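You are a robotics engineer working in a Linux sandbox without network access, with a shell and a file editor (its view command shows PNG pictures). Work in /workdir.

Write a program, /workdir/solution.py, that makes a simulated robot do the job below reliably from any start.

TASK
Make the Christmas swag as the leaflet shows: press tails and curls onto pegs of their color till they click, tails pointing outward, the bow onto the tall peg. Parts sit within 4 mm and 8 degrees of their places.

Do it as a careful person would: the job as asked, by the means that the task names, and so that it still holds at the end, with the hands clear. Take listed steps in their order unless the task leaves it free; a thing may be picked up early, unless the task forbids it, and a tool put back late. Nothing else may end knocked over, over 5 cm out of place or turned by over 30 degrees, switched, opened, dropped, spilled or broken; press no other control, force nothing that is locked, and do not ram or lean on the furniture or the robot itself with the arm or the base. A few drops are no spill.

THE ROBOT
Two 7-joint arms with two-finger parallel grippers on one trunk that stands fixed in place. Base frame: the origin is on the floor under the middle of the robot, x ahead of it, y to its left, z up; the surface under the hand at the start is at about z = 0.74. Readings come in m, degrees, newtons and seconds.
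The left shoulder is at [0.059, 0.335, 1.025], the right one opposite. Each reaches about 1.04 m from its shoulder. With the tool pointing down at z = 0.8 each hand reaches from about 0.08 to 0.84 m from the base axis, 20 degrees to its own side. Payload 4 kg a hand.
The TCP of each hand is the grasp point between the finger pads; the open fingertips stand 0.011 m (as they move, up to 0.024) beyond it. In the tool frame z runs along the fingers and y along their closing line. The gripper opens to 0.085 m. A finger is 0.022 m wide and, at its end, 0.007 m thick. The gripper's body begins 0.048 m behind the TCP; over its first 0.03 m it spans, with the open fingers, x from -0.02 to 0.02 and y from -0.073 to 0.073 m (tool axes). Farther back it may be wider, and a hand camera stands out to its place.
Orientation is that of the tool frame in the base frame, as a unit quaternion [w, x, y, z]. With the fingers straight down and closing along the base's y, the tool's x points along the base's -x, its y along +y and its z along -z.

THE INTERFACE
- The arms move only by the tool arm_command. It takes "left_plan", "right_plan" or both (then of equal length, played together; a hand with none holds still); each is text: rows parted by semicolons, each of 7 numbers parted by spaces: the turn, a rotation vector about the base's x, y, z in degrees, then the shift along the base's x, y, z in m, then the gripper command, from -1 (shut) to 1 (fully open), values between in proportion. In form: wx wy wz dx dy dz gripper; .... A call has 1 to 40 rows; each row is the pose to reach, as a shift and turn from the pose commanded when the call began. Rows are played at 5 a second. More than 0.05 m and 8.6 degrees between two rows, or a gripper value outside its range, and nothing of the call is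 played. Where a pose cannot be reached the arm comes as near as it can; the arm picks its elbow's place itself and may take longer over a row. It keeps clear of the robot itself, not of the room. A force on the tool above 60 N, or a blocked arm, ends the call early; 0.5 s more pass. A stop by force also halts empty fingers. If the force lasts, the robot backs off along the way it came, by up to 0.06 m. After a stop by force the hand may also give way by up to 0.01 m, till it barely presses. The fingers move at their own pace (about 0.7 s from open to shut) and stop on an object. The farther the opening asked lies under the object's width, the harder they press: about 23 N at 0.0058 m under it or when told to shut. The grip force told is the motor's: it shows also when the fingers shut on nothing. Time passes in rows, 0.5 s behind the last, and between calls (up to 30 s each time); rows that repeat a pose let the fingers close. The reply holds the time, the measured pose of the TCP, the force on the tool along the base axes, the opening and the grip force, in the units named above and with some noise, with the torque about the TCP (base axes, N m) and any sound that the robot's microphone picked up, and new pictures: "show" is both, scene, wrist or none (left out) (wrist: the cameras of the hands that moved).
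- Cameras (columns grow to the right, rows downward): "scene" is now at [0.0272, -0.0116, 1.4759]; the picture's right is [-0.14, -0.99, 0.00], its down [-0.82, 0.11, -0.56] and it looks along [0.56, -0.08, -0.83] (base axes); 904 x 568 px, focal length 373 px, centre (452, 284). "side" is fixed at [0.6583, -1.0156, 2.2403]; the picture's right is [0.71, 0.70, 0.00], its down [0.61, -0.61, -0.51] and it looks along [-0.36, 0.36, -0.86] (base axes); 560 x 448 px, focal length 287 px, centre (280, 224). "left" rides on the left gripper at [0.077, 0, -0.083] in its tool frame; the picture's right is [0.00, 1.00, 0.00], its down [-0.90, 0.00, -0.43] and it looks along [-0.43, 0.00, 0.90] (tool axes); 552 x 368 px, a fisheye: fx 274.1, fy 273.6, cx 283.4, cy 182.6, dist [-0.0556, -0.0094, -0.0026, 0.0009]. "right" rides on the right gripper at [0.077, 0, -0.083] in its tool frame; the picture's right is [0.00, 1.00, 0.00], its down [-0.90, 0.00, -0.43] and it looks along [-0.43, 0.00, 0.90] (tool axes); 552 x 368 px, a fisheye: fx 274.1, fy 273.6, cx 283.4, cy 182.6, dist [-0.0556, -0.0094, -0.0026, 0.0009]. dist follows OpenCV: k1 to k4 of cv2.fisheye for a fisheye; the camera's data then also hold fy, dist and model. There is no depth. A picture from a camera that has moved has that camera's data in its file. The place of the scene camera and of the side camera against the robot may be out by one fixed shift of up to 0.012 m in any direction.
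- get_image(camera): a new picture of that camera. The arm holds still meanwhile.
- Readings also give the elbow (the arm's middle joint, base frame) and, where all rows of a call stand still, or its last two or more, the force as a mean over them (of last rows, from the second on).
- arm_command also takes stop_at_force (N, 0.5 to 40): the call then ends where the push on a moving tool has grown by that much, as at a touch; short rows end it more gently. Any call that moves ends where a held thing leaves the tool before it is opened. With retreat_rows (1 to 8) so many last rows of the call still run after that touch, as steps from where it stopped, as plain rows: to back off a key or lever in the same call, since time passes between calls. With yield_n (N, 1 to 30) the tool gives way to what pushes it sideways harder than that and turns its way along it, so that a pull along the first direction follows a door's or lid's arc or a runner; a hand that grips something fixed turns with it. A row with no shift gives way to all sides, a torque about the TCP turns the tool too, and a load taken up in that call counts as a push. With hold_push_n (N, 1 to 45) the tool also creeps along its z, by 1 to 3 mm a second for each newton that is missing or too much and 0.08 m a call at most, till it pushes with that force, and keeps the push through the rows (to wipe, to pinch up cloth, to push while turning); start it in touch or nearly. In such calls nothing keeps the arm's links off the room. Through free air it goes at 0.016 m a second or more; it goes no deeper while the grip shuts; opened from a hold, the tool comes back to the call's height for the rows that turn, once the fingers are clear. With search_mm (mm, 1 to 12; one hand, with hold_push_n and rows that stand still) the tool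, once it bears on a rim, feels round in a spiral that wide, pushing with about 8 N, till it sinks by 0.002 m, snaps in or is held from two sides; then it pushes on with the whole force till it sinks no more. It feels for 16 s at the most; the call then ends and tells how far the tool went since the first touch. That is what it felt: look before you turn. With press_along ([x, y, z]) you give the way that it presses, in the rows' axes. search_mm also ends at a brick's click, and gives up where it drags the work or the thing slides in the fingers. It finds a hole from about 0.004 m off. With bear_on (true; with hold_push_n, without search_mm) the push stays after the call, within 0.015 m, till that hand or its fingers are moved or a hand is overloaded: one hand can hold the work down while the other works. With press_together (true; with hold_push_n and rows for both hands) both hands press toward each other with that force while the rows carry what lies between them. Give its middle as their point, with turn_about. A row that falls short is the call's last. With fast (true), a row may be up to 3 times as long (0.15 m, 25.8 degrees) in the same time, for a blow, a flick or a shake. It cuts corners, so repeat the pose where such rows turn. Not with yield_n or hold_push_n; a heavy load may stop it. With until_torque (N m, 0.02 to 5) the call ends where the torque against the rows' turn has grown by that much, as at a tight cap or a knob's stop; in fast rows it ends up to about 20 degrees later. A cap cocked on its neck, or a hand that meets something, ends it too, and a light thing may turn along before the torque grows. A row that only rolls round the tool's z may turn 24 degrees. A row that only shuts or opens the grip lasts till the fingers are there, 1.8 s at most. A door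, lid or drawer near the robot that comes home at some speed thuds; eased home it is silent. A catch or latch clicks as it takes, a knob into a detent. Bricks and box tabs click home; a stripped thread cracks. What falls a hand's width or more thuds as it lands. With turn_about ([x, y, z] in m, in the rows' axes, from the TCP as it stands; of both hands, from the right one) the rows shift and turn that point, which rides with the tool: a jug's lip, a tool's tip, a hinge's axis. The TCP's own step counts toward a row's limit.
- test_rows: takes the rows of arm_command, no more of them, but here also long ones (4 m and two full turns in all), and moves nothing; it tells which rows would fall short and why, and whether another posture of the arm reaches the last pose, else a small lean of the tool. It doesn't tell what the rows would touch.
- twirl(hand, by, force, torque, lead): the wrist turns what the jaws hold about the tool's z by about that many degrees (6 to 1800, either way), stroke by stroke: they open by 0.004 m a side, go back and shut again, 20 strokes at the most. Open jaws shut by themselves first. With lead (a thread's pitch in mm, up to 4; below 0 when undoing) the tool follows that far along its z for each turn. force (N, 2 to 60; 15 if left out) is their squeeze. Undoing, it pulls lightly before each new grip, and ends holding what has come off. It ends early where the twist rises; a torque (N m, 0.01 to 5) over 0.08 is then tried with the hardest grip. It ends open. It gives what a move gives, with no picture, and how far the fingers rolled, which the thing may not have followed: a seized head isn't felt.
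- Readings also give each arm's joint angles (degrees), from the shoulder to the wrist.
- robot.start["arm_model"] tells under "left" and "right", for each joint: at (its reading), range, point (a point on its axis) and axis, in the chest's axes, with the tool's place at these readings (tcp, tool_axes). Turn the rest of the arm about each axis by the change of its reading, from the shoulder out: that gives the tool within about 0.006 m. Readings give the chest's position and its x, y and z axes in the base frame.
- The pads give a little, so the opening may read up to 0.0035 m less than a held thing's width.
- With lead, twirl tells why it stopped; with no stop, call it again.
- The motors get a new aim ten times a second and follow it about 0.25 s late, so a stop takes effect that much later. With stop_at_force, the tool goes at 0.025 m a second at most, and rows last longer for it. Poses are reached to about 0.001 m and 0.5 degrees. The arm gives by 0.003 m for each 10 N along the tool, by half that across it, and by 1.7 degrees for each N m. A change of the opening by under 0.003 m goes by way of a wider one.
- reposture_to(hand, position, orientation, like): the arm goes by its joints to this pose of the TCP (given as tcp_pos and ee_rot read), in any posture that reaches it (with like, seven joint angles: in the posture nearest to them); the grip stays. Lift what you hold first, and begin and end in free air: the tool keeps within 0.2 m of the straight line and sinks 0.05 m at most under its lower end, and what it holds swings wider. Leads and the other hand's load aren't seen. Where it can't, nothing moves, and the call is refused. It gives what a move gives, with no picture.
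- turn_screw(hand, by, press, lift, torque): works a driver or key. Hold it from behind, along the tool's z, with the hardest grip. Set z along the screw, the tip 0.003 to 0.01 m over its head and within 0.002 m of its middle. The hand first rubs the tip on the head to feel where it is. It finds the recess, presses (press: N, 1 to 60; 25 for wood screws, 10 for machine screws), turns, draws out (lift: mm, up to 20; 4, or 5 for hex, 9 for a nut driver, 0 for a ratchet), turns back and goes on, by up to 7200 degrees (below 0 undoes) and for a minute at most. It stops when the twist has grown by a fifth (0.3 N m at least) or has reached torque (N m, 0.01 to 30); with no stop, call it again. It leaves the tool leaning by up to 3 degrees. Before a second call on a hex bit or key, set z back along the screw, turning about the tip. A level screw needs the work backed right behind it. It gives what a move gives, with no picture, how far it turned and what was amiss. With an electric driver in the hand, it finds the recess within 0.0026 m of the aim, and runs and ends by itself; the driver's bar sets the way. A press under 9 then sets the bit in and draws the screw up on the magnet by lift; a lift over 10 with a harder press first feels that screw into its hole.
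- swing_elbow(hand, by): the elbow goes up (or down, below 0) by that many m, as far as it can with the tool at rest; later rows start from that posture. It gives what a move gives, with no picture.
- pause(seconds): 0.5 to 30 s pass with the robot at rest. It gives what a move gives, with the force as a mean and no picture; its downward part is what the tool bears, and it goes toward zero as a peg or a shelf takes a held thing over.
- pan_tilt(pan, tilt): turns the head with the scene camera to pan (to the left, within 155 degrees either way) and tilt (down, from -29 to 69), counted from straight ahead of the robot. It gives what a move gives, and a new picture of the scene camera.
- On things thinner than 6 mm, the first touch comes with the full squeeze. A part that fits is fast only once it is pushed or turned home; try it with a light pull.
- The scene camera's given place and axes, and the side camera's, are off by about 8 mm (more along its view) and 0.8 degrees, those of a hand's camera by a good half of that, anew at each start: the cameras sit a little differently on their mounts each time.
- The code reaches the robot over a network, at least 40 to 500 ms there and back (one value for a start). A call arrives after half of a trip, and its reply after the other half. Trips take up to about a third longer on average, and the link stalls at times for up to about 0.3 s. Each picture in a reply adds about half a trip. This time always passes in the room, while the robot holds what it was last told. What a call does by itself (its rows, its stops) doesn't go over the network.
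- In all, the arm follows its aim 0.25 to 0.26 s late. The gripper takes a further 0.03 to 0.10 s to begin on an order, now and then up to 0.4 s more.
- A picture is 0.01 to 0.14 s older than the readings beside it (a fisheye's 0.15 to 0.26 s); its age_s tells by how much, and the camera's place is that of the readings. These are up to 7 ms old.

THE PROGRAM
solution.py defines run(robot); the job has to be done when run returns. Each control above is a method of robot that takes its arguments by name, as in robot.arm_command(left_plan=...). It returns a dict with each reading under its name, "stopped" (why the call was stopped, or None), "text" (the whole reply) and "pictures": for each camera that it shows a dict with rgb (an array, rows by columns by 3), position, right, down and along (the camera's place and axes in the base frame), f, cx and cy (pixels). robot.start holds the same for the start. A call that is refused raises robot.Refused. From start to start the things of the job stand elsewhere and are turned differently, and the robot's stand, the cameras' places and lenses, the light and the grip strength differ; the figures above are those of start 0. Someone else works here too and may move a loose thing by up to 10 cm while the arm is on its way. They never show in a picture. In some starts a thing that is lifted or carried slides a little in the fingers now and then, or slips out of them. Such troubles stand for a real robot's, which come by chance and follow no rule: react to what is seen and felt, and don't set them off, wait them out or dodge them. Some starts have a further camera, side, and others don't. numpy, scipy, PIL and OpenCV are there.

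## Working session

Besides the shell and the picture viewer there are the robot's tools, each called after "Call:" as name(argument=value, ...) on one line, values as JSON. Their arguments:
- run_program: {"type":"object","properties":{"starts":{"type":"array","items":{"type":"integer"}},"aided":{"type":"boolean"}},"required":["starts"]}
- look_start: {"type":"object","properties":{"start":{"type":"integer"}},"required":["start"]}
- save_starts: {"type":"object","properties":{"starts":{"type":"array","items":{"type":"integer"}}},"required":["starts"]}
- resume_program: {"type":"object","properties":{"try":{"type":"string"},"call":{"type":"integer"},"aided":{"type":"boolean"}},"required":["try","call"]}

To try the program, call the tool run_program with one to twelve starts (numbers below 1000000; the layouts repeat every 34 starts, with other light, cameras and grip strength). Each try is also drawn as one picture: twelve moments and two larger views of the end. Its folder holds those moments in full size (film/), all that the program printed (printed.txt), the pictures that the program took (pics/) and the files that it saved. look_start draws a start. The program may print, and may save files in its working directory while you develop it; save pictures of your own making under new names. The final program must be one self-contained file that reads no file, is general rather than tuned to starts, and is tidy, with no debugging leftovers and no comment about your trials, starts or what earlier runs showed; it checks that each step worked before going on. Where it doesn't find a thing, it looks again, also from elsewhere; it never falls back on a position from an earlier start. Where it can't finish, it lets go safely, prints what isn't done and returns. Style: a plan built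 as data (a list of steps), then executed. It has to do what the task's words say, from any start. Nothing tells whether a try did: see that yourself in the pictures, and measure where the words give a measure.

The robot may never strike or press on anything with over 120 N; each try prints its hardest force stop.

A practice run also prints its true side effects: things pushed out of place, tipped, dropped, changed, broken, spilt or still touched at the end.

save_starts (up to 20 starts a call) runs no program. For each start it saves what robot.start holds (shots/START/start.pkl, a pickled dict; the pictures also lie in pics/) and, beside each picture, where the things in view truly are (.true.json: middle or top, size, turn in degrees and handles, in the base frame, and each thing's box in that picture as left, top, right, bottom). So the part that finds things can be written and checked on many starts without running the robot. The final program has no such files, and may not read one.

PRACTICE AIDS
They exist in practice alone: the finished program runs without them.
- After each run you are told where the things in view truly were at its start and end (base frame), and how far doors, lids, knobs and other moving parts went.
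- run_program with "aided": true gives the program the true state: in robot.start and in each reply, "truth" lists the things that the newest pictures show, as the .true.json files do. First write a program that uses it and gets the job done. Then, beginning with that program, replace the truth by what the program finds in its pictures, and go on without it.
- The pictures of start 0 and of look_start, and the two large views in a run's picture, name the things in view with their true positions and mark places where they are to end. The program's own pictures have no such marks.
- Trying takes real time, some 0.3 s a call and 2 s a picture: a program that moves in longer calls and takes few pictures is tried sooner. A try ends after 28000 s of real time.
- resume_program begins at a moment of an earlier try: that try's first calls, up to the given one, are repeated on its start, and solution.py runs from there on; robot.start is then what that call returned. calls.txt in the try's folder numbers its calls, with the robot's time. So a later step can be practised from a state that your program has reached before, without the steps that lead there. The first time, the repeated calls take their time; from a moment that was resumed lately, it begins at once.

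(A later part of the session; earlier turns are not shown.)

```bash
cd /workdir && sed -n 301,600p src/p4_world.py
```

```text
            free.ravel()[terrain.cells(np.concatenate([seat.bulk, carry(seat.pose, PEG_ROOM)]))] = 0
        room, spots = cv2.distanceTransform(free, cv2.DIST_L2, 5) * terrain.CELL, []
        while len(spots) < 20 and room.max() > kind.radius + 0.015:
            cell = np.unravel_index(room.argmax(), room.shape)
            spots.append(shift(*terrain.CORNER + np.multiply(cell, terrain.CELL), TABLE_Z))
            cv2.circle(room, (int(cell[1]), int(cell[0])), 45, 0, -1)
        return spots

    def learn_frame(self, views):
        """Take the colours of the bare frame from pictures of it."""
        flat = frame_outline(0.0025, 0.012)
        own = np.c_[flat, np.full(len(flat), 0.005)]
        points, colours = carry(self.frame, own), []
        for view in views:
            pixels = view.project(points)
            poor = ~view.seen(pixels) | (view.slant(points) > 55)
            colours.append(np.ma.array(view.lookup(view.rgb, pixels), mask=np.repeat(poor, 3)))
        self.bare_frame = np.c_[own, np.ma.median(np.ma.stack(colours), 0).filled(0.7)]

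    def backed(self, view, parts=()):
        """The view, with the leaflet masked, against the frame, the parts that it bears and the given loose ones."""
        view = view.without([carry(self.leaflet, tile) for tile in LEAFLET_TILES])
        looks = [placed(look_of(part.name, 0.0025), part.pose) for part in [*self.seated(), *parts]]
        return view.against(np.concatenate([placed(self.bare_frame, self.frame), *looks]), self.table)

    @staticmethod
    def sighting(name, pose, views, blurs=(0.004, 0.002), free=False):
        pose, score, share = settle(name, pose, views, blurs, free=free)
        part = Part(name, pose, score=score if share > 0.6 else 0.0)
        part.slant = views[0].slant(part.middle)
        return part

    @staticmethod
    def in_view(part, view):
        return view.slant(part.middle) < 40 and view.seen(view.project(part.bulk[::50])).mean() > 0.85

    def observe(self, view):
        """Bring the list of loose parts up to date with one picture."""
        backed = self.backed(view)
        checked = [part for part in self.loose if self.in_view(part, backed)]
        for part in checked:
            seen = self.sighting(part.name, part.pose, [backed])
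            if seen.score < part.kind.least - 0.15:
                self.loose.remove(part)
            elif seen.slant <= part.slant or apart(seen.pose, part.pose) > 0.008 or not seen.sure:
                part.pose, part.slant, part.score = seen.pose, seen.slant, seen.score
        sure = [part for part in checked if part.sure and part in self.loose]
        backed, needed = self.backed(view, sure), {PART_FOR[peg.colour] for peg in self.free_pegs()}
        sightings = [self.sighting(finder.name, pose, [backed]) for finder in self.finders if finder.name in needed
                     for pose in finder.candidates(backed, view.eye, self.table, 0.35)[:6]
                     if self.in_view(Part(finder.name, pose), backed)]
        for seen in sorted(sightings, key=lambda part: -part.score):
            self.enter(seen, sure)

    def enter(self, seen, apart_from, allowance=0.0):
        """Put a sighting in the place of what was known there, if it is better; it may touch the parts named."""
        rivals = [part for part in self.loose if part.coincides(seen) or part.overlaps(seen) and part not in apart_from]
        if (seen.score > max([seen.kind.least - allowance] + [part.score for part in rivals])
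                and not any(seen.coincides(part) for part in self.seated()) and not self.behind_leaflet(seen)):
            self.loose = [part for part in self.loose if part not in rivals] + [seen]

    def oddities(self, view, least):
        """The places in view whose colour nothing known explains, the oddest first."""
        backed, offsets = self.backed(view, self.loose), span(-0.2, 0.2, 0.005)
        places = grid(view.eye[0] + offsets, view.eye[1] + offsets, [TABLE_Z + 0.025]).reshape(len(offsets), -1, 3)
        pixels, blur = view.project(places), 0.008 * view.focal[0] / (view.eye[2] - TABLE_Z)
        shown, odd = (view.lookup(one.feature_image(blur), pixels) * (0.5, 1, 1) for one in (view, backed))
        odd = np.linalg.norm(odd, axis=-1) - 0.5 * np.linalg.norm(shown - odd, axis=-1)
        odd *= backed.seen(pixels) & (view.slant(places) < 33)
        peaks = (odd == ndimage.maximum_filter(odd, 21)) & (odd > least)
        return list(places[peaks][np.argsort(-odd[peaks])])

    def identify(self, names, point, views):
        """Enter the part near point that explains the views best, however it lies. The first view is from above."""
        known = [part for part in self.loose if part.sure]
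        views = [self.backed(view, known) for view in views]
        resting, guesses = [], []
        for name in names:
            kind = KINDS[name]
            for index, attitude in enumerate(kind.rests + kind.tumbles):
                poses = Finder(name, laid(kind, attitude), size=80).candidates(views[0], point, self.table, 0.2)
                for pose in [pose for pose in poses if np.hypot(*(Part(name, pose).middle - point)[:2]) < 0.075][:2]:
                    if index < len(kind.rests):
                        resting.append(self.sighting(name, pose, views))
                    sight = views[0].eye - Part(name, pose).middle
                    raised = np.array([shift(*sight * height / sight[2]) @ pose for height in span(0, 0.08, 0.01)])
                    scores = sum(Template(name, raised[3], view, 0.005).scores(raised)[0] for view in views)
                    guesses.append((scores.max(), name, raised[scores.argmax()]))
        leaning = [self.sighting(name, pose, views, (0.005, 0.003, 0.002), free=True)
                   for _, name, pose in sorted(guesses, key=lambda guess: -guess[0])[:6]]
        resting = [part for part in resting if not self.on_frame(part)]
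        if leaning:
            self.enter(max(resting + leaning, key=lambda part: part.score + 0.04 * (part in resting)), known, 0.1)

    def named(self, name):
        return [part for part in self.loose if part.name == name]

    def successor(self, part):
        """The loose part of the same name that is now where this one was, or None."""
        near = [other for other in self.named(part.name) if apart(shift(*other.middle), shift(*part.middle)) < 0.05]
        return min(near, key=lambda other: np.linalg.norm(other.middle - part.middle), default=None)

    def shortage(self):
        """The names of the parts that are still needed but not known."""
        needed = Counter(PART_FOR[peg.colour] for peg in self.free_pegs())
        return needed - Counter(part.name for part in self.loose)

    def pegs_in(self, view):
        """The pegs that this view should show, bare or by a tail's cap, and where it does (None if it does not)."""
        terrain, rim = self.terrain(*PEGS), lathe([(0.014, DISC_Z), (0.014, DISC_Z + 0.001)], 0.006)
        places = {}
        for peg in PEGS:
            capped = peg in self.filled and self.part_on(peg).kind is TAIL
            if capped or peg not in self.filled and peg.colour != "tall":
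                pose = self.frame @ shift(peg.x, peg.y) @ turn(z=peg.heading)
                outline = carry(pose, rim + (0, 0, 0.034 * capped))
                if (view.slant(pose[:3, 3]) < 48 and view.seen(view.project(outline)).all()
                        and not terrain.hides(view.eye, outline).any()):
                    places[peg] = locate_peg(view, peg.colour + " cap" * capped, pose)
        return places

    def follow_frame(self, view, focus):
        """Fit the frame to the pegs in view, the bare ones near the focus peg (if any) above all.

        True if the pegs are about where they were, False if not, None if too few are in view to tell.
        """
        places = self.pegs_in(view)
        seen = {peg: place for peg, place in places.items() if place is not None}
        if focus not in seen and len(seen) < 2 and len(places) < 3:
            return None
        if len(seen) < 0.5 * len(places):
            return False
        own, moved = np.array([(peg.x, peg.y, 0) for peg in seen]), on_table(self.frame)
        doubt = np.array([[0.0004 + 0.0006 * (peg in self.filled)
                           + 0.003 * (np.hypot(peg.x - focus.x, peg.y - focus.y) if focus else 0.2)] for peg in seen])

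        def misfit(values):
            return np.r_[((carry(moved(values), own) - list(seen.values())) / doubt).ravel(), values[2]]

        self.frame = moved(least_squares(misfit, np.zeros(3), loss="soft_l1").x)
        return True


# ---------------------------------------------------------------- planning

CARRY_Z = TABLE_Z + 0.115
RELEASE = 0.007
Transfer = namedtuple("Transfer", "cost arm grip goal")
NO_TRANSFER = Transfer(np.inf, None, None, None)


def cost_of(transfer):
    return transfer.cost


def load_of(arm):
    """The hand and what it holds, as points in tool axes."""
    hand = hand_bulk(round(max(arm.opening, arm.asked), 3))
    return hand if arm.hold is None else np.concatenate([hand, arm.hold.bulk])


def lifted(stances, load):
    """The stances, raised as far as it takes to bring the load over all parts."""
    stances = np.array(stances, float, ndmin=2)
    stances[:, 2] += np.maximum(0, CARRY_Z - stances[:, 2] - (poses_of(stances)[:, 2, :3] @ load.T).min(1))
    return stances


class Access:
    """What it costs an arm to take each of the grips on a part at one pose, to pick it up or to let it go.

    The room round the hand is costly to check, so it is added to a grip's cost only on demand.
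    """

    def __init__(self, arm, grips, pose, terrain, picking=False, surcharge=0.0):
        self.arm, self.grips, self.pose, self.terrain = arm, grips, pose, terrain
        self.hands = pose @ np.array([grip.pose for grip in grips])
        self.widths = np.array([grip.width + (grip.spread if picking else RELEASE) for grip in grips])
        stances = arm.in_range(stances_of(self.hands))
        self.yaws, self.checked = stances[:, 3], np.zeros(len(grips), bool)
        strain = np.maximum(*(arm.strain(stances + (0, 0, z, 0, 0, 0), terrain.wall) for z in (0, 0.12)))
        self.costs = (surcharge + strain + np.where(abs(stances[:, 5]) > 40, np.inf, abs(stances[:, 5]) / 30)
                      + 3 * (abs(stances[:, None] - arm.spoilt) < (0.01, 0.01, 0.01, 20, 8, 8)).all(2).sum(1))
        if picking:
            self.costs += [grip.cost for grip in grips]

    def check(self, indices=None, daring=False):
        """Add the cost of the room round the hand. If daring, the fingers may graze things, at a price."""
        indices = np.arange(len(self.grips)) if indices is None else indices
        indices = indices[~self.checked[indices] & np.isfinite(self.costs[indices])]
        for width in set(self.widths[indices]):
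            some = indices[self.widths[indices] == width]
            room = self.terrain.room(self.hands[some], hand_bulk(width))
            grazing = 7 + 100 * self.terrain.intrusion(self.hands[some], hand_bulk(width)) if daring else np.inf
            self.costs[some] += np.where(room > 0, np.interp(room, self.terrain.MARGINS, [4, 2, 0.8, 0.3, 0]), grazing)
        self.checked[indices] = True
        return self

    def cheapest(self):
        return Transfer(self.costs.min(), self.arm, self.grips[self.costs.argmin()], self.pose)


def best_transfer(picks, goals):
    """The cheapest way in which one arm, with one grip, serves one of the picks and one of the goals."""
    best = NO_TRANSFER
    for pick in picks:
        for goal in [goal for goal in goals if goal.arm is pick.arm]:
            while True:
                totals = pick.costs + goal.costs + abs(pick.yaws - goal.yaws) / 400
                order = np.argsort(totals)[:12]
                order = order[totals[order] < best.cost]
                if not len(order):
                    break
                if pick.checked[order[0]] and goal.checked[order[0]]:
                    best = Transfer(totals[order[0]], pick.arm, pick.grips[order[0]], goal.pose)
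                    break
                pick.check(order)
                goal.check(order)
    return best


def find_route(arm, goal, terrain):
    """Stances that lead from where the arm is to goal, over everything: straight if may be, else by a hub.

    None if there is no such way.
    """
    load = load_of(arm)
    start, end = lifted([arm.stance, goal], load)
    ways = [[start, end]]
    for x, y in grid([0.38, 0.48, 0.58], arm.side * span(-0.1, 0.5, 0.1)):
        first, middle, last = lifted([(x, y, 0.9, yaw, 0, 0) for yaw in np.linspace(start[3], end[3], 3)], load)
        ways += [[start, middle, end], [start, first, last, end]]
    least = min(0.014, *terrain.room(poses_of([start, end]), load, 0.012))
    for route in sorted((lifted(line_through(way), load) for way in ways), key=len):
        if (np.isfinite(arm.strain(route[:-1], terrain.wall)).all()
                and terrain.room(poses_of(route), load, 0.012).min() >= least):
            return line_through([arm.stance, start, *route, goal], 0.049, 8.0)
    return None


def find_viewpoint(arm, point, radius, terrain, near, height=0.24, slant=0, bearing=None):
    """A stance like near from which the hand's camera sees a ball of this radius at about this slant and bearing."""
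    load, outlook = load_of(arm), arm.outlook()
    offsets = span(-0.18, 0.18, 0.03)
    choices = grid(point[0] + offsets, point[1] + offsets, [TABLE_Z + height],
                   near[3] + np.array([0, 25, -25, 60, -60, 120, -120, 180]), [near[4], 0, 13, 26, 40], [0])
    choices[:, :3] -= poses_of(choices)[:, :3, :3] @ arm.camera[:3, 3]
    choices = arm.in_range(choices)
    costs = arm.strain(choices, terrain.wall) / 2 + abs(choices - near)[:, 3:5].sum(1) / 80
    choices, costs = lifted(choices[np.isfinite(costs)], load[::5]), costs[np.isfinite(costs)]
    poses = poses_of(choices)
    lines = point - (poses @ arm.camera)[:, :3, 3]
    pixels = outlook.project(((point - poses[:, :3, 3])[:, None] @ poses[:, :3, :3])[:, 0])
    leeway = outlook.lookup(cv2.distanceTransform(np.uint8(outlook.clear), cv2.DIST_L2, 5), pixels)
    costs += np.maximum(0, outlook.focal[0] * radius / np.linalg.norm(lines, axis=1) + 14 - leeway) / 6
    if bearing is None:
        costs += abs(angle_between(lines, np.array([0, 0, -1])) - slant) / 8
    else:
        costs += angle_between(lines, -(turn(z=bearing) @ turn(y=slant))[:3, 2]) / 6
    for index in np.argsort(costs)[:400]:
        if np.isfinite(arm.strain(choices[index], terrain.wall)[0]) and terrain.room(poses[[index]], load, 0.012) >= 0.014:
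            return choices[index]
    raise Setback(f"no viewpoint for the {arm.name} hand")
```

```bash
cd /workdir && sed -n 1,270p src/p5_job.py
```

```text
# ---------------------------------------------------------------- the job

# The looks from which a hand's camera is calibrated: place along the frame, twist of the hand, slant.
CALIBRATION_LOOKS = [(0.11, 120, 0), (-0.11, 120, 0), (0, 180, 35), (0, 240, 0), (0, 300, 35)]
# Where a part is tried, in m from where its peg was seen, until it clicks.
PECKS = [(0, 0)] + [(radius * np.cos(angle), radius * np.sin(angle)) for radius, count in ((0.0028, 6), (0.0055, 12))
                    for angle in np.linspace(0, 2 * np.pi, count, endpoint=False)]


class Job:
    def __init__(self, robot):
        self.robot = robot
        self.left, self.right = self.arms = Arm(robot, "left"), Arm(robot, "right")
        self.scene, self.active, self.head_error = None, self.left, np.eye(4)
        self.lost_at, self.trouble, self.fumbles = None, None, 0

    # Moving and looking.

    def other(self, arm):
        return self.right if arm is self.left else self.left

    def move(self, arm, stance):
        """Take a hand to a stance by a free route. An arm that is in a fix starts anew from its easy posture."""
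        terrain = self.scene.terrain()
        route = find_route(arm, stance, terrain)
        if route is None or not arm.roam(route, wary=True):
            self.rise(arm)
            arm.unwind()
            route = find_route(arm, stance, terrain)
            if route is None:
                raise Setback(f"no free way for the {arm.name} hand")
            arm.roam(route)

    def park(self, arm):
        if np.linalg.norm(arm.stance[:3] - arm.park[:3]) > 0.02:
            self.move(arm, arm.park)

    def travel(self, arm, stance):
        """Take a hand to a stance; the other arm makes room first."""
        self.park(self.other(arm))
        self.active = arm
        self.move(arm, arm.in_range(stance)[0])

    def hover(self, arm, pose):
        self.travel(arm, lifted(stances_of(pose), load_of(arm)))

    def rise(self, arm):
        arm.follow(line_through([arm.stance, *lifted(arm.stance, load_of(arm))], 0.025))

    def picture(self, arm):
        return arm.picture().mounted(arm.mount, self.scene.table)

    def look_at(self, arm, point, radius, near=None, **options):
        near = self.twisted(arm, point, 180) if near is None else near
        self.travel(arm, find_viewpoint(arm, np.array(point), radius, self.scene.terrain(), near, **options))
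        return self.picture(arm)

    def twisted(self, arm, point, twist):
        """The upright stance over a point with the hand twisted by so much."""
        stance = np.array([*point[:2], CARRY_Z, 0, 0, 0])
        stance[3] = arm.side * (twist - arm.twists(stance)[0])
        return stance

    # Getting to know the scene.

    def unwind(self, arm):
        arm.fingers(WIDEST)
        arm.unwind()

    def overview(self, pan):
        view = View(self.robot.pan_tilt(pan=pan, tilt=55)["pictures"]["scene"])
        view.given = self.head_error @ view.given
        return view.mounted(np.eye(4), self.scene.table if self.scene else np.array([[0.3, -0.5], [0.8, 0.5]]))

    def find_scene(self):
        for pan in (0, 15, -15):
            view = self.overview(pan)
            table = find_table([view], (0.05, 0.45), (-0.95, -0.45))
            view.mounted(np.eye(4), table)
            (leaflet, leaflet_score), (frame, frame_score) = find_leaflet(view, table), find_frame(view, (), table)
            if min(leaflet_score, frame_score) > 0.5:
                self.scene = Scene(table, leaflet, frame)
                return
        raise Setback("the frame and the leaflet are not to be seen")

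    def calibrate(self, arm):
        """Find how the hand's camera sits on its mount, from the pegs as several looks show them."""
        scene, views = self.scene, []
        for along, twist, slant in CALIBRATION_LOOKS:
            point = carry(scene.frame, (along, 0, DISC_Z))
            views.append(self.look_at(arm, point, 0.07, self.twisted(arm, point, twist), slant=slant))
        for first in (True, False):
            sights = []
            for view in views:
                if first:
                    scene.frame = settle((), scene.frame, [view], (0.008, 0.004))[0]
                sights += [(view, (peg.x, peg.y, DISC_Z), view.project(place + (0, 0, DISC_Z)))
                           for peg, place in scene.pegs_in(view).items() if place is not None]
            if len(sights) < 20:
                raise Setback("too few pegs in sight")
            arm.mount, scene.frame, error = fit_mount(sights, scene.frame)
            for view in views:
                view.mounted(arm.mount, scene.table)
        if error > 0.7:
            raise Setback("the looks at the frame disagree")
        scene.learn_frame(views)

    def measure_table(self):
        """Place the table's edges exactly, with the right hand's camera."""
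        scene, (front, right) = self.scene, self.scene.table[0]
        view = self.look_at(self.right, (front + 0.1, right + 0.12, TABLE_Z), 0.12, height=0.36)
        scene.table = find_table([view], (front - 0.04, front + 0.04), (right - 0.06, right + 0.06))
        scene.observe(view)

    def correct_head(self):
        """The head's camera misplaces the leaflet, and all else, as it did the frame."""
        scene = self.scene
        if apart(scene.frame, scene.first_frame) < 0.05:
            self.head_error = scene.frame @ np.linalg.inv(scene.first_frame)
            scene.leaflet = self.head_error @ scene.leaflet

    def measure_leaflet(self):
        scene = self.scene
        view = self.look_at(self.right, carry(scene.leaflet, (0.03, 0, 0.06)), 0.1, height=0.33, slant=40, bearing=180)
        pose, score, _ = settle("leaflet", scene.leaflet, [view], (0.012, 0.008, 0.004), margin=0.0)
        if score > 0.5:
            scene.leaflet = pose

    # Keeping track of the frame and the loose parts.

    def check_frame(self, arm, view, focus=None):
        """Follow the frame in a picture. True if it is there, False if not, None if the picture cannot tell."""
        scene, before = self.scene, self.scene.frame
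        view = view.without([carry(view.tool, arm.hold.bulk)]) if arm.hold else view
        found = scene.follow_frame(view, focus)
        if found is False:
            scene.frame = settle(scene.filled, before, [view], (0.012, 0.008, 0.004))[0]
            found = bool(scene.follow_frame(view, focus))
            scene.frame = scene.frame if found else before
        return found

    def seek_frame(self):
        """Find the frame anew with the head's camera, in case it has been moved."""
        scene = self.scene
        self.park(self.active)
        frame, score = find_frame(self.overview(0), scene.filled, scene.table)
        if score > 0.4 and max(apart(frame @ shift(x), scene.frame @ shift(x)) for x in (-0.2, 0.2)) > 0.025:
            scene.frame = frame
            scene.loose = [part for part in scene.loose if not any(part.overlaps(other) for other in scene.seated())]

    def sight_peg(self, arm, peg):
        """Go and look at a free peg, and seek the frame if the peg is not where it was."""
        scene, before, near = self.scene, self.scene.seat(peg), arm.stance
        for slant in (0, 15, 25):
            view = self.look_at(arm, carry(scene.frame, (peg.x, peg.y, DISC_Z)), 0.02, near, slant=slant)
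            if self.check_frame(arm, view, peg):
                if apart(before, scene.seat(peg)) > 0.015:
                    raise Setback("the frame has been moved")
                return
            self.seek_frame()
        self.lost_at = before[:3, 3]
        raise Setback(f"the {peg.colour} peg is not to be seen")

    def digest(self, arm, view):
        if self.check_frame(arm, view) is False:
            self.seek_frame()
        self.scene.observe(view)

    def identify(self, arm, names, point):
        """Look at a place from above and from three sides to find which part lies there, and how."""
        views = [self.look_at(arm, point, 0.07, height=0.27)]
        self.check_frame(arm, views[0])
        views += [self.look_at(arm, point, 0.07, arm.stance, slant=22, bearing=bearing) for bearing in (60, 180, 300)]
        self.scene.identify(names, point, views)

    def arm_for(self, point):
        return self.active if point[1] * self.active.side > -0.1 else self.other(self.active)

    def search(self, point, height, oddity):
        """Look down on a place, and more closely at what is odder there than given, while parts are missing."""
        scene, arm = self.scene, self.arm_for(point)
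        view = self.look_at(arm, (*point[:2], TABLE_Z), 0.12, height=height)
        self.digest(arm, view)
        for place in scene.oddities(view, oddity)[:2]:
            if scene.shortage():
                self.identify(arm, list(scene.shortage()), place)

    def take_stock(self):
        """Look over the table, first where something was lost, until all parts still needed are known."""
        scene = self.scene
        if self.lost_at is not None:
            place, self.lost_at = self.lost_at, None
            self.search(place, 0.34, 0.1)
        for columns, height, oddity in ((6, 0.34, np.inf), (7, 0.27, 0.14)):
            points = list(grid(np.linspace(*scene.table[:, 0] + (0.13, -0.13), 3),
                               np.linspace(*scene.table[:, 1] + (0.12, -0.12), columns)))
            point = self.active.tool[:2, 3]
            while points and scene.shortage():
                point = points.pop(np.argmin([np.linalg.norm(other - point) + 0.3 * (self.arm_for(other) is not self.active)
                                              for other in points]))
                self.search(point, height, oddity)

    def examine(self, part, transfer):
        """Look at a part afresh, with the hand that will probably fetch it. Returns it as now seen, or None."""
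        scene, arm, radius = self.scene, transfer.arm or self.arm_for(part.middle), part.kind.radius
        near = arm.in_range(stances_of(part.pose @ transfer.grip.pose))[0] if transfer.arm else None
        view = self.look_at(arm, part.middle, radius, near, height=max(0.24, 4 * radius))
        scene.loose.remove(part)
        self.digest(arm, view)
        seen = scene.successor(part)
        if seen and scene.stands_free(seen):
            view = scene.backed(view, [other for other in scene.loose if other is not seen])
            if seen.kind is CURL:
                turns = [seen.pose @ turn(z=angle) for angle in range(0, 180, 15)]
                seen.pose = max(turns, key=lambda pose: Template(seen.name, pose, view, 0.003).scores(pose[None])[0][0])
            seen.pose = settle(seen.name, seen.pose, [view], (0.002, 0.0012))[0]
        elif seen or scene.shortage()[part.name]:
            scene.loose = [other for other in scene.loose if other is not seen]
            self.identify(arm, [part.name], (seen or part).middle)
            seen = scene.successor(seen or part)
        if not seen:
            self.lost_at = part.middle
        return seen

    # Choosing what to do.

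    def picks(self, part, terrain):
        return [Access(arm, part.kind.grips, part.pose, terrain, True, 0.5 * (arm is not self.active))
                for arm in self.arms]

    def seats(self, peg):
        """The ways in which the arms can hold a part as it sits on the peg."""
        kind, terrain = self.scene.part_on(peg).kind, self.scene.terrain(peg)
        return [Access(arm, kind.grips, self.scene.seat(peg) @ turn(z=angle), terrain)
                for arm in self.arms for angle in kind.turns]

    def stopover(self, part, terrain, spots, rest, onward):
        """The best transfer of a part to lie in this rest at one of the spots. Onward prices the way on from there."""
        kind, picks, best = part.kind, self.picks(part, terrain), NO_TRANSFER
        usable = [pick.arm for pick in picks if np.isfinite(pick.check().costs).any()]
        tilts = kind.rightings if tilt(part.pose) - tilt(rest) > 60 else (0,)
        releases = {angle: laid(kind, turn(y=angle) @ rest) for angle in tilts}
        for place in [spot @ turn(z=angle) for spot in spots for angle in range(0, 360, 45)]:
            first = best_transfer(picks, [Access(arm, kind.grips, place @ pose, terrain, surcharge=4 + angle / 12)
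                                          for arm in usable for angle, pose in releases.items()])
            if first.cost < best.cost:
                total = first.cost + onward(Part(part.name, place @ releases[0]))
                best = first._replace(cost=total) if total < best.cost else best
            if best.cost < 9:
                break
        return best

    def choose(self, part, peg):
        """The next transfer of a part, and whether it leads to the peg.

        A part that cannot go there at once is put upright on a free spot; one that cannot be put upright
        from where it lies is first laid somewhere better.
        """
        scene, kind, fits = self.scene, part.kind, part.name == PART_FOR[peg.colour]
        terrain, seats = scene.terrain(part), self.seats(peg if fits else scene.peg_for(part))
        spots = scene.free_spots(kind, terrain if scene.stands_free(part) else scene.terrain())

        def to_peg(part):
            return best_transfer(self.picks(part, terrain), seats)

        def upright(part, spots):
            return self.stopover(part, terrain, spots, kind.rests[0], lambda there: min(to_peg(there).cost, 12))

        ready = fits and scene.stands_free(part) and part not in scene.blockers(peg)
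        best = direct = to_peg(part) if ready else NO_TRANSFER
```

```bash
cd /workdir && sed -n 271,520p src/p5_job.py; cat src/dev.py; cat ex/x17.py
```

```text
        if best.cost > 8:
            best = min(best, upright(part, spots), key=cost_of)
        for rest in kind.rests[1:] if best.cost > 28 else ():
            best = min(best, self.stopover(part, terrain, spots[:8], rest,
                                           lambda there: upright(there, [shift(*there.middle[:2], TABLE_Z)]).cost),
                       key=cost_of)
        return best, best is direct

    def next_part(self, peg):
        """The part to handle next for this peg, with its likely transfer: what is in the way, else the easiest."""
        scene, name = self.scene, PART_FOR[peg.colour]
        if self.lost_at is not None or not scene.named(name):
            self.take_stock()
        if scene.blockers(peg):
            return max(scene.blockers(peg), key=lambda part: part.middle[2]), NO_TRANSFER
        if not scene.named(name):
            raise Setback(f"no {name} is to be found")
        seats = self.seats(peg)
        if not best_transfer(seats, seats).arm:
            raise Setback("there is no room for the hand at the peg")
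        options = [(part, best_transfer(self.picks(part, scene.terrain(part)), seats) if tilt(part.pose) < 20
                    else NO_TRANSFER) for part in scene.named(name)]
        return min(options, key=lambda option: option[1].cost)

    # Handling a part.

    def pick_up(self, part, transfer):
        scene, arm, grip = self.scene, transfer.arm, transfer.grip
        arm.asked, goal = grip.width + grip.spread, part.pose @ grip.pose
        arm.spoilt = np.vstack([arm.spoilt, arm.in_range(stances_of(goal))])
        self.hover(arm, goal)
        arm.straight(shift(z=0.04) @ goal)
        pose, score, share = settle(part.name, part.pose, [scene.backed(self.picture(arm))], (0.002,))
        if share > 0.5 and (score < 0.25 or scene.stands_free(part) and (score < 0.4 or apart(pose, part.pose) > 0.007)):
            raise Setback(f"the {part.name} has been moved")
        self.fumbles += 1
        if not arm.straight(goal, 0.005, touch=6) and arm.tool[2, 3] > goal[2, 3] + 0.009:
            raise Setback(f"the fingers met something by the {part.name}")
        arm.fingers(0)
        if abs(arm.opening - grip.width) > 0.004:
            raise Setback(f"the fingers did not close on the {part.name} as they should")
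        view = self.picture(arm)
        scene.loose.remove(part)
        arm.spoilt, self.fumbles = arm.spoilt[:-1], 0
        arm.hold = Hold(part.name, np.linalg.inv(view.tool) @ part.pose, arm.opening)
        arm.hold.learn(view)
        arm.straight(shift(z=0.02) @ arm.tool, 0.01)

    def put_aside(self, arm):
        """Set the held part down on a free spot: upright if may be, else as it lies at rest or as it is held."""
        hold, terrain = arm.hold, self.scene.terrain()
        kind, as_held = KINDS[hold.name], arm.tool @ hold.pose
        grip = Grip(np.linalg.inv(hold.pose), hold.width, 0, 0)
        attitudes = [(tilt(rest) / 12, rest) for rest in kind.rests + tipped(kind.rightings[1:], [0])]
        releases = [(cost, laid(kind, rest)) for cost, rest in attitudes + [(16, shift(*-as_held[:3, 3]) @ as_held)]]
        goals = [Access(arm, [grip], spot @ turn(z=angle) @ release, terrain, surcharge=cost + 3 * apart(spot, arm.tool))
                 for spot in self.scene.free_spots(kind, terrain) for angle in range(0, 360, 45)
                 for cost, release in releases]
        self.set_down(arm, min((goal.check().cheapest() for goal in goals), key=cost_of).goal)

    def rescue(self, part):
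        """Lift a part out of a tight place with any grip that the fingers may find room for."""
        terrain = self.scene.terrain(part)
        transfer = min((Access(arm, part.kind.grips + part.kind.rescues, part.pose, terrain, picking=True)
                        .check(daring=True).cheapest() for arm in self.arms), key=cost_of)
        if transfer.cost > 80:
            raise Setback(f"no way to fetch the {part.name}")
        self.pick_up(part, transfer)
        self.put_aside(transfer.arm)

    def make_room(self):
        """If the leaflet stands where a tail has to go, draw the frame a little away from it by one of its pins."""
        scene, pin = self.scene, next(peg for peg in PEGS if peg.colour == "tan")
        if not scene.crowding(0.004):
            return
        self.sight_peg(self.active, pin)
        slide, terrain = shift(-min(scene.crowding(0.008), 0.033)), scene.terrain(pin)
        place = shift(*scene.seat(pin)[:3, 3])
        _, arm, grip, _ = best_transfer(*([Access(arm, PIN_GRIPS, pose, terrain, True) for arm in self.arms]
                                          for pose in (place, slide @ place)))
        if not arm:
            raise Setback("no way to grip the frame")
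        arm.asked = grip.width + grip.spread
        self.hover(arm, place @ grip.pose)
        arm.straight(shift(z=0.03) @ place @ grip.pose)
        if not arm.straight(place @ grip.pose, 0.005, touch=6):
            raise Setback("the fingers met something by the frame's pin")
        arm.fingers(0)
        arm.straight(slide @ arm.tool, 0.004)
        scene.frame = slide @ scene.frame
        arm.fingers(grip.width + grip.spread)
        arm.straight(shift(z=0.035) @ arm.tool, 0.01)
        self.check_frame(arm, self.look_at(arm, scene.seat(pin)[:3, 3], 0.07, arm.stance))

    def let_go(self, arm):
        hold, arm.hold = arm.hold, None
        arm.fingers(hold.width + RELEASE)
        arm.straight(shift(z=0.035) @ arm.tool, 0.01)

    def set_down(self, arm, goal):
        hold = arm.hold
        self.hover(arm, goal @ np.linalg.inv(hold.pose))
        hold.follow(self.picture(arm))
        goal = goal @ np.linalg.inv(hold.pose)
        arm.straight(shift(z=0.025) @ goal)
        arm.straight(shift(z=-0.012) @ goal, 0.002, touch=2.5)
        self.scene.loose.append(Part(hold.name, arm.tool @ hold.pose))
        self.let_go(arm)

    def press_on(self, arm, peg, seat):
        """Press the held part onto the peg, feeling round for the pin, until it clicks."""
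        scene, hold = self.scene, arm.hold
        place, gripped = np.linalg.inv(scene.frame) @ seat, hold.pose

        def goal():
            return scene.frame @ place @ np.linalg.inv(hold.pose)

        def look():
            view = self.picture(arm)
            if not hold.follow(view) or angle_between(hold.pose[:3, 2], gripped[:3, 2]) > 18:
                raise Setback(f"the {hold.name} sits badly in the fingers")
            return self.check_frame(arm, view, peg)

        self.hover(arm, goal())
        if not look():
            self.sight_peg(arm, peg)
            self.hover(arm, goal())
        if not arm.straight(shift(z=PIN_LENGTH + 0.02) @ goal(), 0.005, touch=5):
            self.lost_at = seat[:3, 3]
            raise Setback(f"the {hold.name} met something above its peg")
        arm.heard = ""
        try:
            for dx, dy in PECKS:
                look()
                aim = shift(dx, dy) @ goal()
                arm.straight(shift(z=PIN_LENGTH + 0.005) @ aim, 0.005, touch=6)
                arm.straight(shift(z=-0.005) @ aim, 0.002, touch=5)
                if "snap" not in arm.heard and arm.tool[2, 3] < aim[2, 3] + 0.6 * PIN_LENGTH:
                    arm.straight(shift(z=-0.008) @ arm.tool, 0.002, touch=15)
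                if "snap" in arm.heard:
                    return
                arm.straight(shift(z=max(0.0, aim[2, 3] + PIN_LENGTH - arm.tool[2, 3]) + 0.006) @ arm.tool, 0.006)
        finally:
            if "snap" in arm.heard:
                scene.fill(peg)
                if arm.hold:
                    self.let_go(arm)
        self.lost_at = seat[:3, 3]
        raise Setback(f"the {hold.name} did not click")

    def mount(self, peg):
        """Handle one part after another until one has clicked onto the peg."""
        scene = self.scene
        for _ in range(10):
            if peg in scene.filled:
                return
            part = self.examine(*self.next_part(peg))
            if not part:
                continue
            transfer, direct = self.choose(part, peg) if self.fumbles < 2 else (NO_TRANSFER, False)
            if not transfer.arm:
                self.rescue(part)
                continue
            self.pick_up(part, transfer)
            if direct:
                self.press_on(transfer.arm, peg, transfer.goal)
            else:
                self.set_down(transfer.arm, transfer.goal)
        if peg not in scene.filled:
            raise Setback("no part comes to a place from which it can be mounted")

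    def regroup(self):
        """After a setback: get the hand out from between the parts, and put down what it holds."""
        arm = self.active
        if arm.hold is None and arm.asked == 0:
            self.lost_at = arm.tool[:3, 3]
            arm.fingers(arm.opening + 0.012)
        try:
            self.rise(arm)
        except Setback:
            arm.unwind()
        if arm.hold:
            self.put_aside(arm)

    def withdraw(self):
        if self.scene:
            self.park(self.active)

    def carry_out(self, step):
        """Try a step until it works, a few times at most. Returns what was wrong in the end, or None."""
        for _ in range(step.tries):
            try:
                if self.trouble and self.scene:
                    self.regroup()
                self.trouble = None
                step.action(*step.arguments)
                break
            except (Setback, self.robot.Refused) as setback:
                self.trouble = str(setback)
                print(f"{step.what}: {self.trouble}")
        return self.trouble


Step = namedtuple("Step", "what action arguments tries vital")
MOST_FAILURES = 3


def plan_for(job):
    """The steps of the job; the parts go on in the leaflet's order."""
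    return [
        *[Step(f"raise the {arm.name} hand", job.unwind, (arm,), 2, True) for arm in job.arms],
        Step("find the table, the leaflet and the frame", job.find_scene, (), 2, True),
        *[Step(f"calibrate the {arm.name} camera", job.calibrate, (arm,), 3, True) for arm in job.arms],
        Step("correct the head's camera", job.correct_head, (), 1, False),
        Step("measure the leaflet", job.measure_leaflet, (), 2, False),
        Step("measure the table", job.measure_table, (), 2, False),
        Step("find the parts", job.take_stock, (), 3, False),
        Step("make room between the frame and the leaflet", job.make_room, (), 2, False),
        *[Step(f"press a {PART_FOR[peg.colour]} onto the {peg.colour} peg at {peg.x:+.3f}, {peg.y:+.3f}",
               job.mount, (peg,), 8, False) for peg in PEGS],
        Step("clear the hands", job.withdraw, (), 4, False),
    ]


def run(robot):
    job = Job(robot)
    *steps, last = plan_for(job)
    undone = []
    while steps and len(undone) < MOST_FAILURES and not any(step.vital for step, _ in undone):
        step = steps.pop(0)
        if job.carry_out(step):
            undone.append((step, job.trouble))
    undone += [(step, "not tried") for step in steps]
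    if job.carry_out(last):
        undone.append((last, job.trouble))
    for step, trouble in undone:
        print(f"Not done: {step.what} ({trouble})")
    print("The swag is not finished." if undone else "All parts clicked onto their pegs.")


# ================================================================ development add-on
import pickle, time, traceback, inspect
LOG, TAGS, OUT = [], [], open("dev.txt", "w")
BEGAN, REAL = time.time(), 4800
LAST = {"clock": 0, "n": 0}


def say(*words):
    OUT.write("%6.1f #%d " % (LAST["clock"], LAST["n"]) + " ".join(str(w) for w in words) + "\n")
    OUT.flush()


class Stop(Exception):
    pass


class Spy:
    def __init__(self, robot):
        self._r, self.start, self.Refused = robot, robot.start, robot.Refused
        LOG.append({"n": 0, "tags": (), **{k: v for k, v in robot.start.items() if k != "pictures"}})

    def __getattr__(self, name):
        def call(**kw):
            t0 = time.time()
            try:
                reply = getattr(self._r, name)(**kw)
            except self._r.Refused as e:
                say("REFUSED", name, str(e)[:200], str(kw)[:200])
                LAST["refused"] = LAST.get("refused", 0) + 1
                if LAST["refused"] > 3:
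                    raise Stop()
                raise
            LAST["n"] += 1
            if time.time() - BEGAN > REAL:
                raise Stop()
            LAST["clock"] = reply.get("clock", LAST["clock"])
            entry = {k: v for k, v in reply.items() if k != "pictures"}
            entry.update(real=time.time() - BEGAN, took=time.time() - t0, cpu=time.process_time(), n=LAST["n"], call=name, kw=kw, tags=tuple(TAGS),
                         cams={c: {k: v for k, v in p.items() if k != "rgb"} for c, p in (reply.get("pictures") or {}).items()})
            LOG.append(entry)
            if name in ("swing_elbow", "reposture_to"):
                say("  ", name, kw["hand"], LOG[-2][kw["hand"] + "_joint angles"], reply[kw["hand"] + "_joint angles"])
            if reply.get("stopped") and "as much as" not in reply["stopped"] or "out of reach" in reply["text"] or reply.get("heard") not in (None, "snap"):
                say("!!", name, reply.get("stopped"), reply.get("heard"), [l for l in reply["text"].split("\n") if "reach" in l])
            return reply
        return call


def pose_text(T):
    return "(%.4f %.4f %.4f y%.1f t%.0f)" % (*T[:3, 3], heading(T), tilt(T))


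def traced(cls, name, after=None):
    plain = getattr(cls, name)

    def wrapper(self, *a, **k):
        TAGS.append(name)
        try:
            result = plain(self, *a, **k)
        finally:
            TAGS.pop()
        if after:
            after(self, result, *a)
        return result
    setattr(cls, name, wrapper)


def after_picture(job, view, arm):
    s = job.scene
    LOG[-1]["state"] = dict(arm=arm.name, mount=arm.mount.copy(), tool=view.tool, table=s.table.copy(), frame=s.frame.copy(),
                            leaflet=s.leaflet.copy(), filled=[tuple(p) for p in s.filled], opening=arm.opening,
                            loose=[(p.name, p.pose.copy(), p.slant, p.score) for p in s.loose],
                            hold=arm.hold and (arm.hold.name, arm.hold.pose.copy(), arm.hold.width))


def part_text(p):
    return "%s%s s%.2f" % (p.name[:3], pose_text(p.pose), p.score)


def after_choose(job, result, part, peg):
    t, direct = result
    if not t.arm:
        return say("  choose NONE", part_text(part))
    a, b = t.arm.in_range(stances_of(np.array([part.pose @ t.grip.pose, t.goal @ t.grip.pose])))
    say("  choose", t.arm.name[0], part_text(part), "c%.1f" % t.cost,
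        "tw", t.arm.twists(np.array([a, b])).round(), "ln", a[4].round(), b[4].round(),
        "" if direct else "STAGE " + pose_text(t.goal))


def after_identify(job, result, arm, names, point):
    near = [p for p in job.scene.loose if np.hypot(*(p.middle - point)[:2]) < 0.08]
    say("  identify", [n[:3] for n in names], np.round(point[:2], 3), *[part_text(p) for p in near])


def after_check(job, result, arm, view, peg=None):
    if peg or result is False:
        say("  frame", result, pose_text(job.scene.frame), arm.hold and pose_text(LAST["grip"] @ arm.hold.pose))


_pick_up = Job.pick_up


def pick_up(job, part, t):
    if "rescue" in TAGS:
        say("  RESCUE", t.arm.name[0], "c%.1f" % t.cost, "w%.0f+%.0f" % (1000 * t.grip.width, 1000 * t.grip.spread), np.round(1000 * t.grip.pose[:3, 3]).astype(int), np.round(stances_of(t.grip.pose)[0, 3:]).astype(int))
    return _pick_up(job, part, t)


Job.pick_up = pick_up


def after_pick(job, result, part, t):
    LAST.update(grip=t.grip.pose)
    say("  held w%.4f" % t.arm.opening, pose_text(t.grip.pose @ t.arm.hold.pose))


for _n, _a in dict(picture=after_picture, choose=after_choose, identify=after_identify, check_frame=after_check, pick_up=after_pick,
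                   calibrate=lambda j, r, arm: say("calibrated", arm.name, (arm.mount[:3, 3] * 1000).round(1), Rotation.from_matrix(arm.mount[:3, :3]).as_rotvec(degrees=True).round(2), pose_text(j.scene.frame)),
                   measure_table=lambda j, r: say("table", j.scene.table.ravel(), "leaflet", pose_text(j.scene.leaflet)),
                   find_scene=lambda j, r: say("scene", j.scene.table.ravel(), pose_text(j.scene.frame)),
                   take_stock=lambda j, r: say("stock", len(j.scene.loose), "short", dict(j.scene.shortage())),
                   seek_frame=lambda j, r: say("  sought", pose_text(j.scene.frame)),
                   press_on=lambda j, r, arm, peg, seat: say("  SNAP", len(j.scene.filled), "touches", sum("press_on" in e["tags"] and e["kw"].get("stop_at_force") == 5 for e in LOG[LAST.get("mark", 0):]) - 1),
                   examine=lambda j, r, *a: r or say("  gone"), rescue=None, put_aside=None, make_room=lambda j, r: say("room", j.scene.crowding(0.004), pose_text(j.scene.frame)),
                   measure_leaflet=lambda j, r: say("leaflet", pose_text(j.scene.leaflet), "head", pose_text(j.head_error)),
                   set_down=lambda j, r, *a: say("  set down", part_text(j.scene.loose[-1]) if "put_aside" in TAGS else ""), sight_peg=None, look_at=None, park=None, rise=None,
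                   regroup=None, let_go=None, search=None, travel=None, mount=None).items():
    traced(Job, _n, _a)

_carry_out = Job.carry_out


def carry_out(self, step):
    say("STEP", step.what)
    LAST["mark"] = len(LOG)
    LAST["job"] = self
    if len(self.scene.filled if self.scene else ()) >= LIMIT and "press" in step.what:
        raise Stop()
    return _carry_out(self, step)


Job.carry_out = carry_out
_setback = Setback.__init__


def setback(self, text):
    say("SETBACK", text)
    LAST["setbacks"] = LAST.get("setbacks", 0) + 1
    if LAST["setbacks"] > 24:
        raise Stop()
    _setback(self, text)


Setback.__init__ = setback
_run, _print = run, print
print = lambda *a: say("PRINT", *a)


def run(robot):
    began = time.time()
    try:
        _run(Spy(robot))
    except Stop:
        say("STOPPED")
    except Exception:
        say("CRASH", traceback.format_exc())
        _print("CRASH", traceback.format_exc()[-400:])
    finally:
        pickle.dump(LOG, open("log.pkl", "wb"))
        text = open("dev.txt").read()
        _print("snaps", text.count("SNAP"), "setbacks", text.count("SETBACK"), "clock", LAST["clock"], "real", round(time.time() - began), "cpu", round(time.process_time()))
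KEYS = {(0.5066, 0.1967, 1.04): 0, (0.4565, 0.2949, 1.0722): 1, (0.4889, 0.2376, 1.0659): 2, (0.4871, 0.2407, 1.0579): 3, (0.4869, 0.2416, 1.0001): 4, (0.4494, 0.0963, 1.0716): 5, (0.4743, 0.2659, 1.0664): 6, (0.5077, 0.4133, 1.0384): 7, (0.4953, 0.2237, 1.0505): 8, (0.437, 0.1429, 1.0729): 9, (0.5289, 0.369, 1.0573): 10, (0.5114, 0.1839, 1.0349): 11, (0.5201, 0.4448, 1.0639): 12, (0.5208, 0.1553, 1.0): 13, (0.5057, 0.1995, 1.0137): 14, (0.5087, 0.4412, 1.069): 15, (0.5205, 0.3499, 1.0301): 16, (0.5055, 0.1991, 0.9851): 17, (0.5231, 0.1474, 0.9792): 18, (0.4817, 0.2516, 1.0456): 19, (0.4914, 0.2318, 1.0508): 20, (0.4567, 0.2948, 1.0492): 21, (0.4279, 0.3355, 1.0815): 22, (0.4702, 0.2727, 1.0364): 23, (0.4992, 0.2149, 0.9791): 24, (0.5271, 0.1322, 0.999): 25, (0.5008, 0.3581, 1.0073): 26, (0.525, 0.3426, 0.9821): 27, (0.4891, 0.2372, 1.0194): 28, (0.4382, 0.1393, 1.0646): 29, (0.4762, 0.2616, 1.0732): 30, (0.4244, 0.1769, 1.0725): 31, (0.4962, 0.2206, 0.9956): 32, (0.4298, 0.1633, 1.0561): 33}

TAILS, CURLS, REDS = {"dot": 0.35, "str": 0.35}, {"jut": 0.35, "red": 0.35}, {"red": 0.4}
DROPS = {0: TAILS, 2: TAILS, 30: TAILS, 17: CURLS, 29: CURLS, 9: CURLS, 5: REDS, 13: REDS, 21: REDS}
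_plan, _press, _follow = plan_for, Job.press_on, Arm.roam


def plan_for(job):
    here = np.array(job.robot.start["left_tcp_pos"])
    s = KEYS[min(KEYS, key=lambda k: np.linalg.norm(here - k))]
    LAST.update(layout=s, rng=np.random.default_rng(s + 2000), p=DROPS.get(s, {}))
    say("LAYOUT", s, LAST["p"])
    return _plan(job)


def press_on(job, arm, peg, seat):
    first = arm.hold.name == "bow" and not LAST.get("bow")
    LAST["drop"] = LAST["rng"].random() < LAST["p"].get(arm.hold.name[:3], 0) or first
    LAST["bow"] = LAST.get("bow") or first
    return _press(job, arm, peg, seat)


def follow(arm, stances, wary=False):
    if LAST.get("drop") and arm.hold and len(stances) > 5:
        LAST["drop"] = False
        k = LAST["rng"].integers(1, len(stances) - 2)
        _follow(arm, stances[:k])
        hold, arm.hold = arm.hold, None
        arm.asked = hold.width + 0.02
        _follow(arm, stances[k:k + 3])
        arm.fingers(0)
        say("  DROPPED", hold.name, np.round(arm.tool[:3, 3], 3), arm.opening)
        if arm.opening > 0.005:
            arm.fingers(WIDEST)
            arm.fingers(0)
        raise Setback(f"the {hold.name} slipped out of the fingers")
    return _follow(arm, stances, wary)


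Job.press_on, Arm.roam = press_on, follow
```

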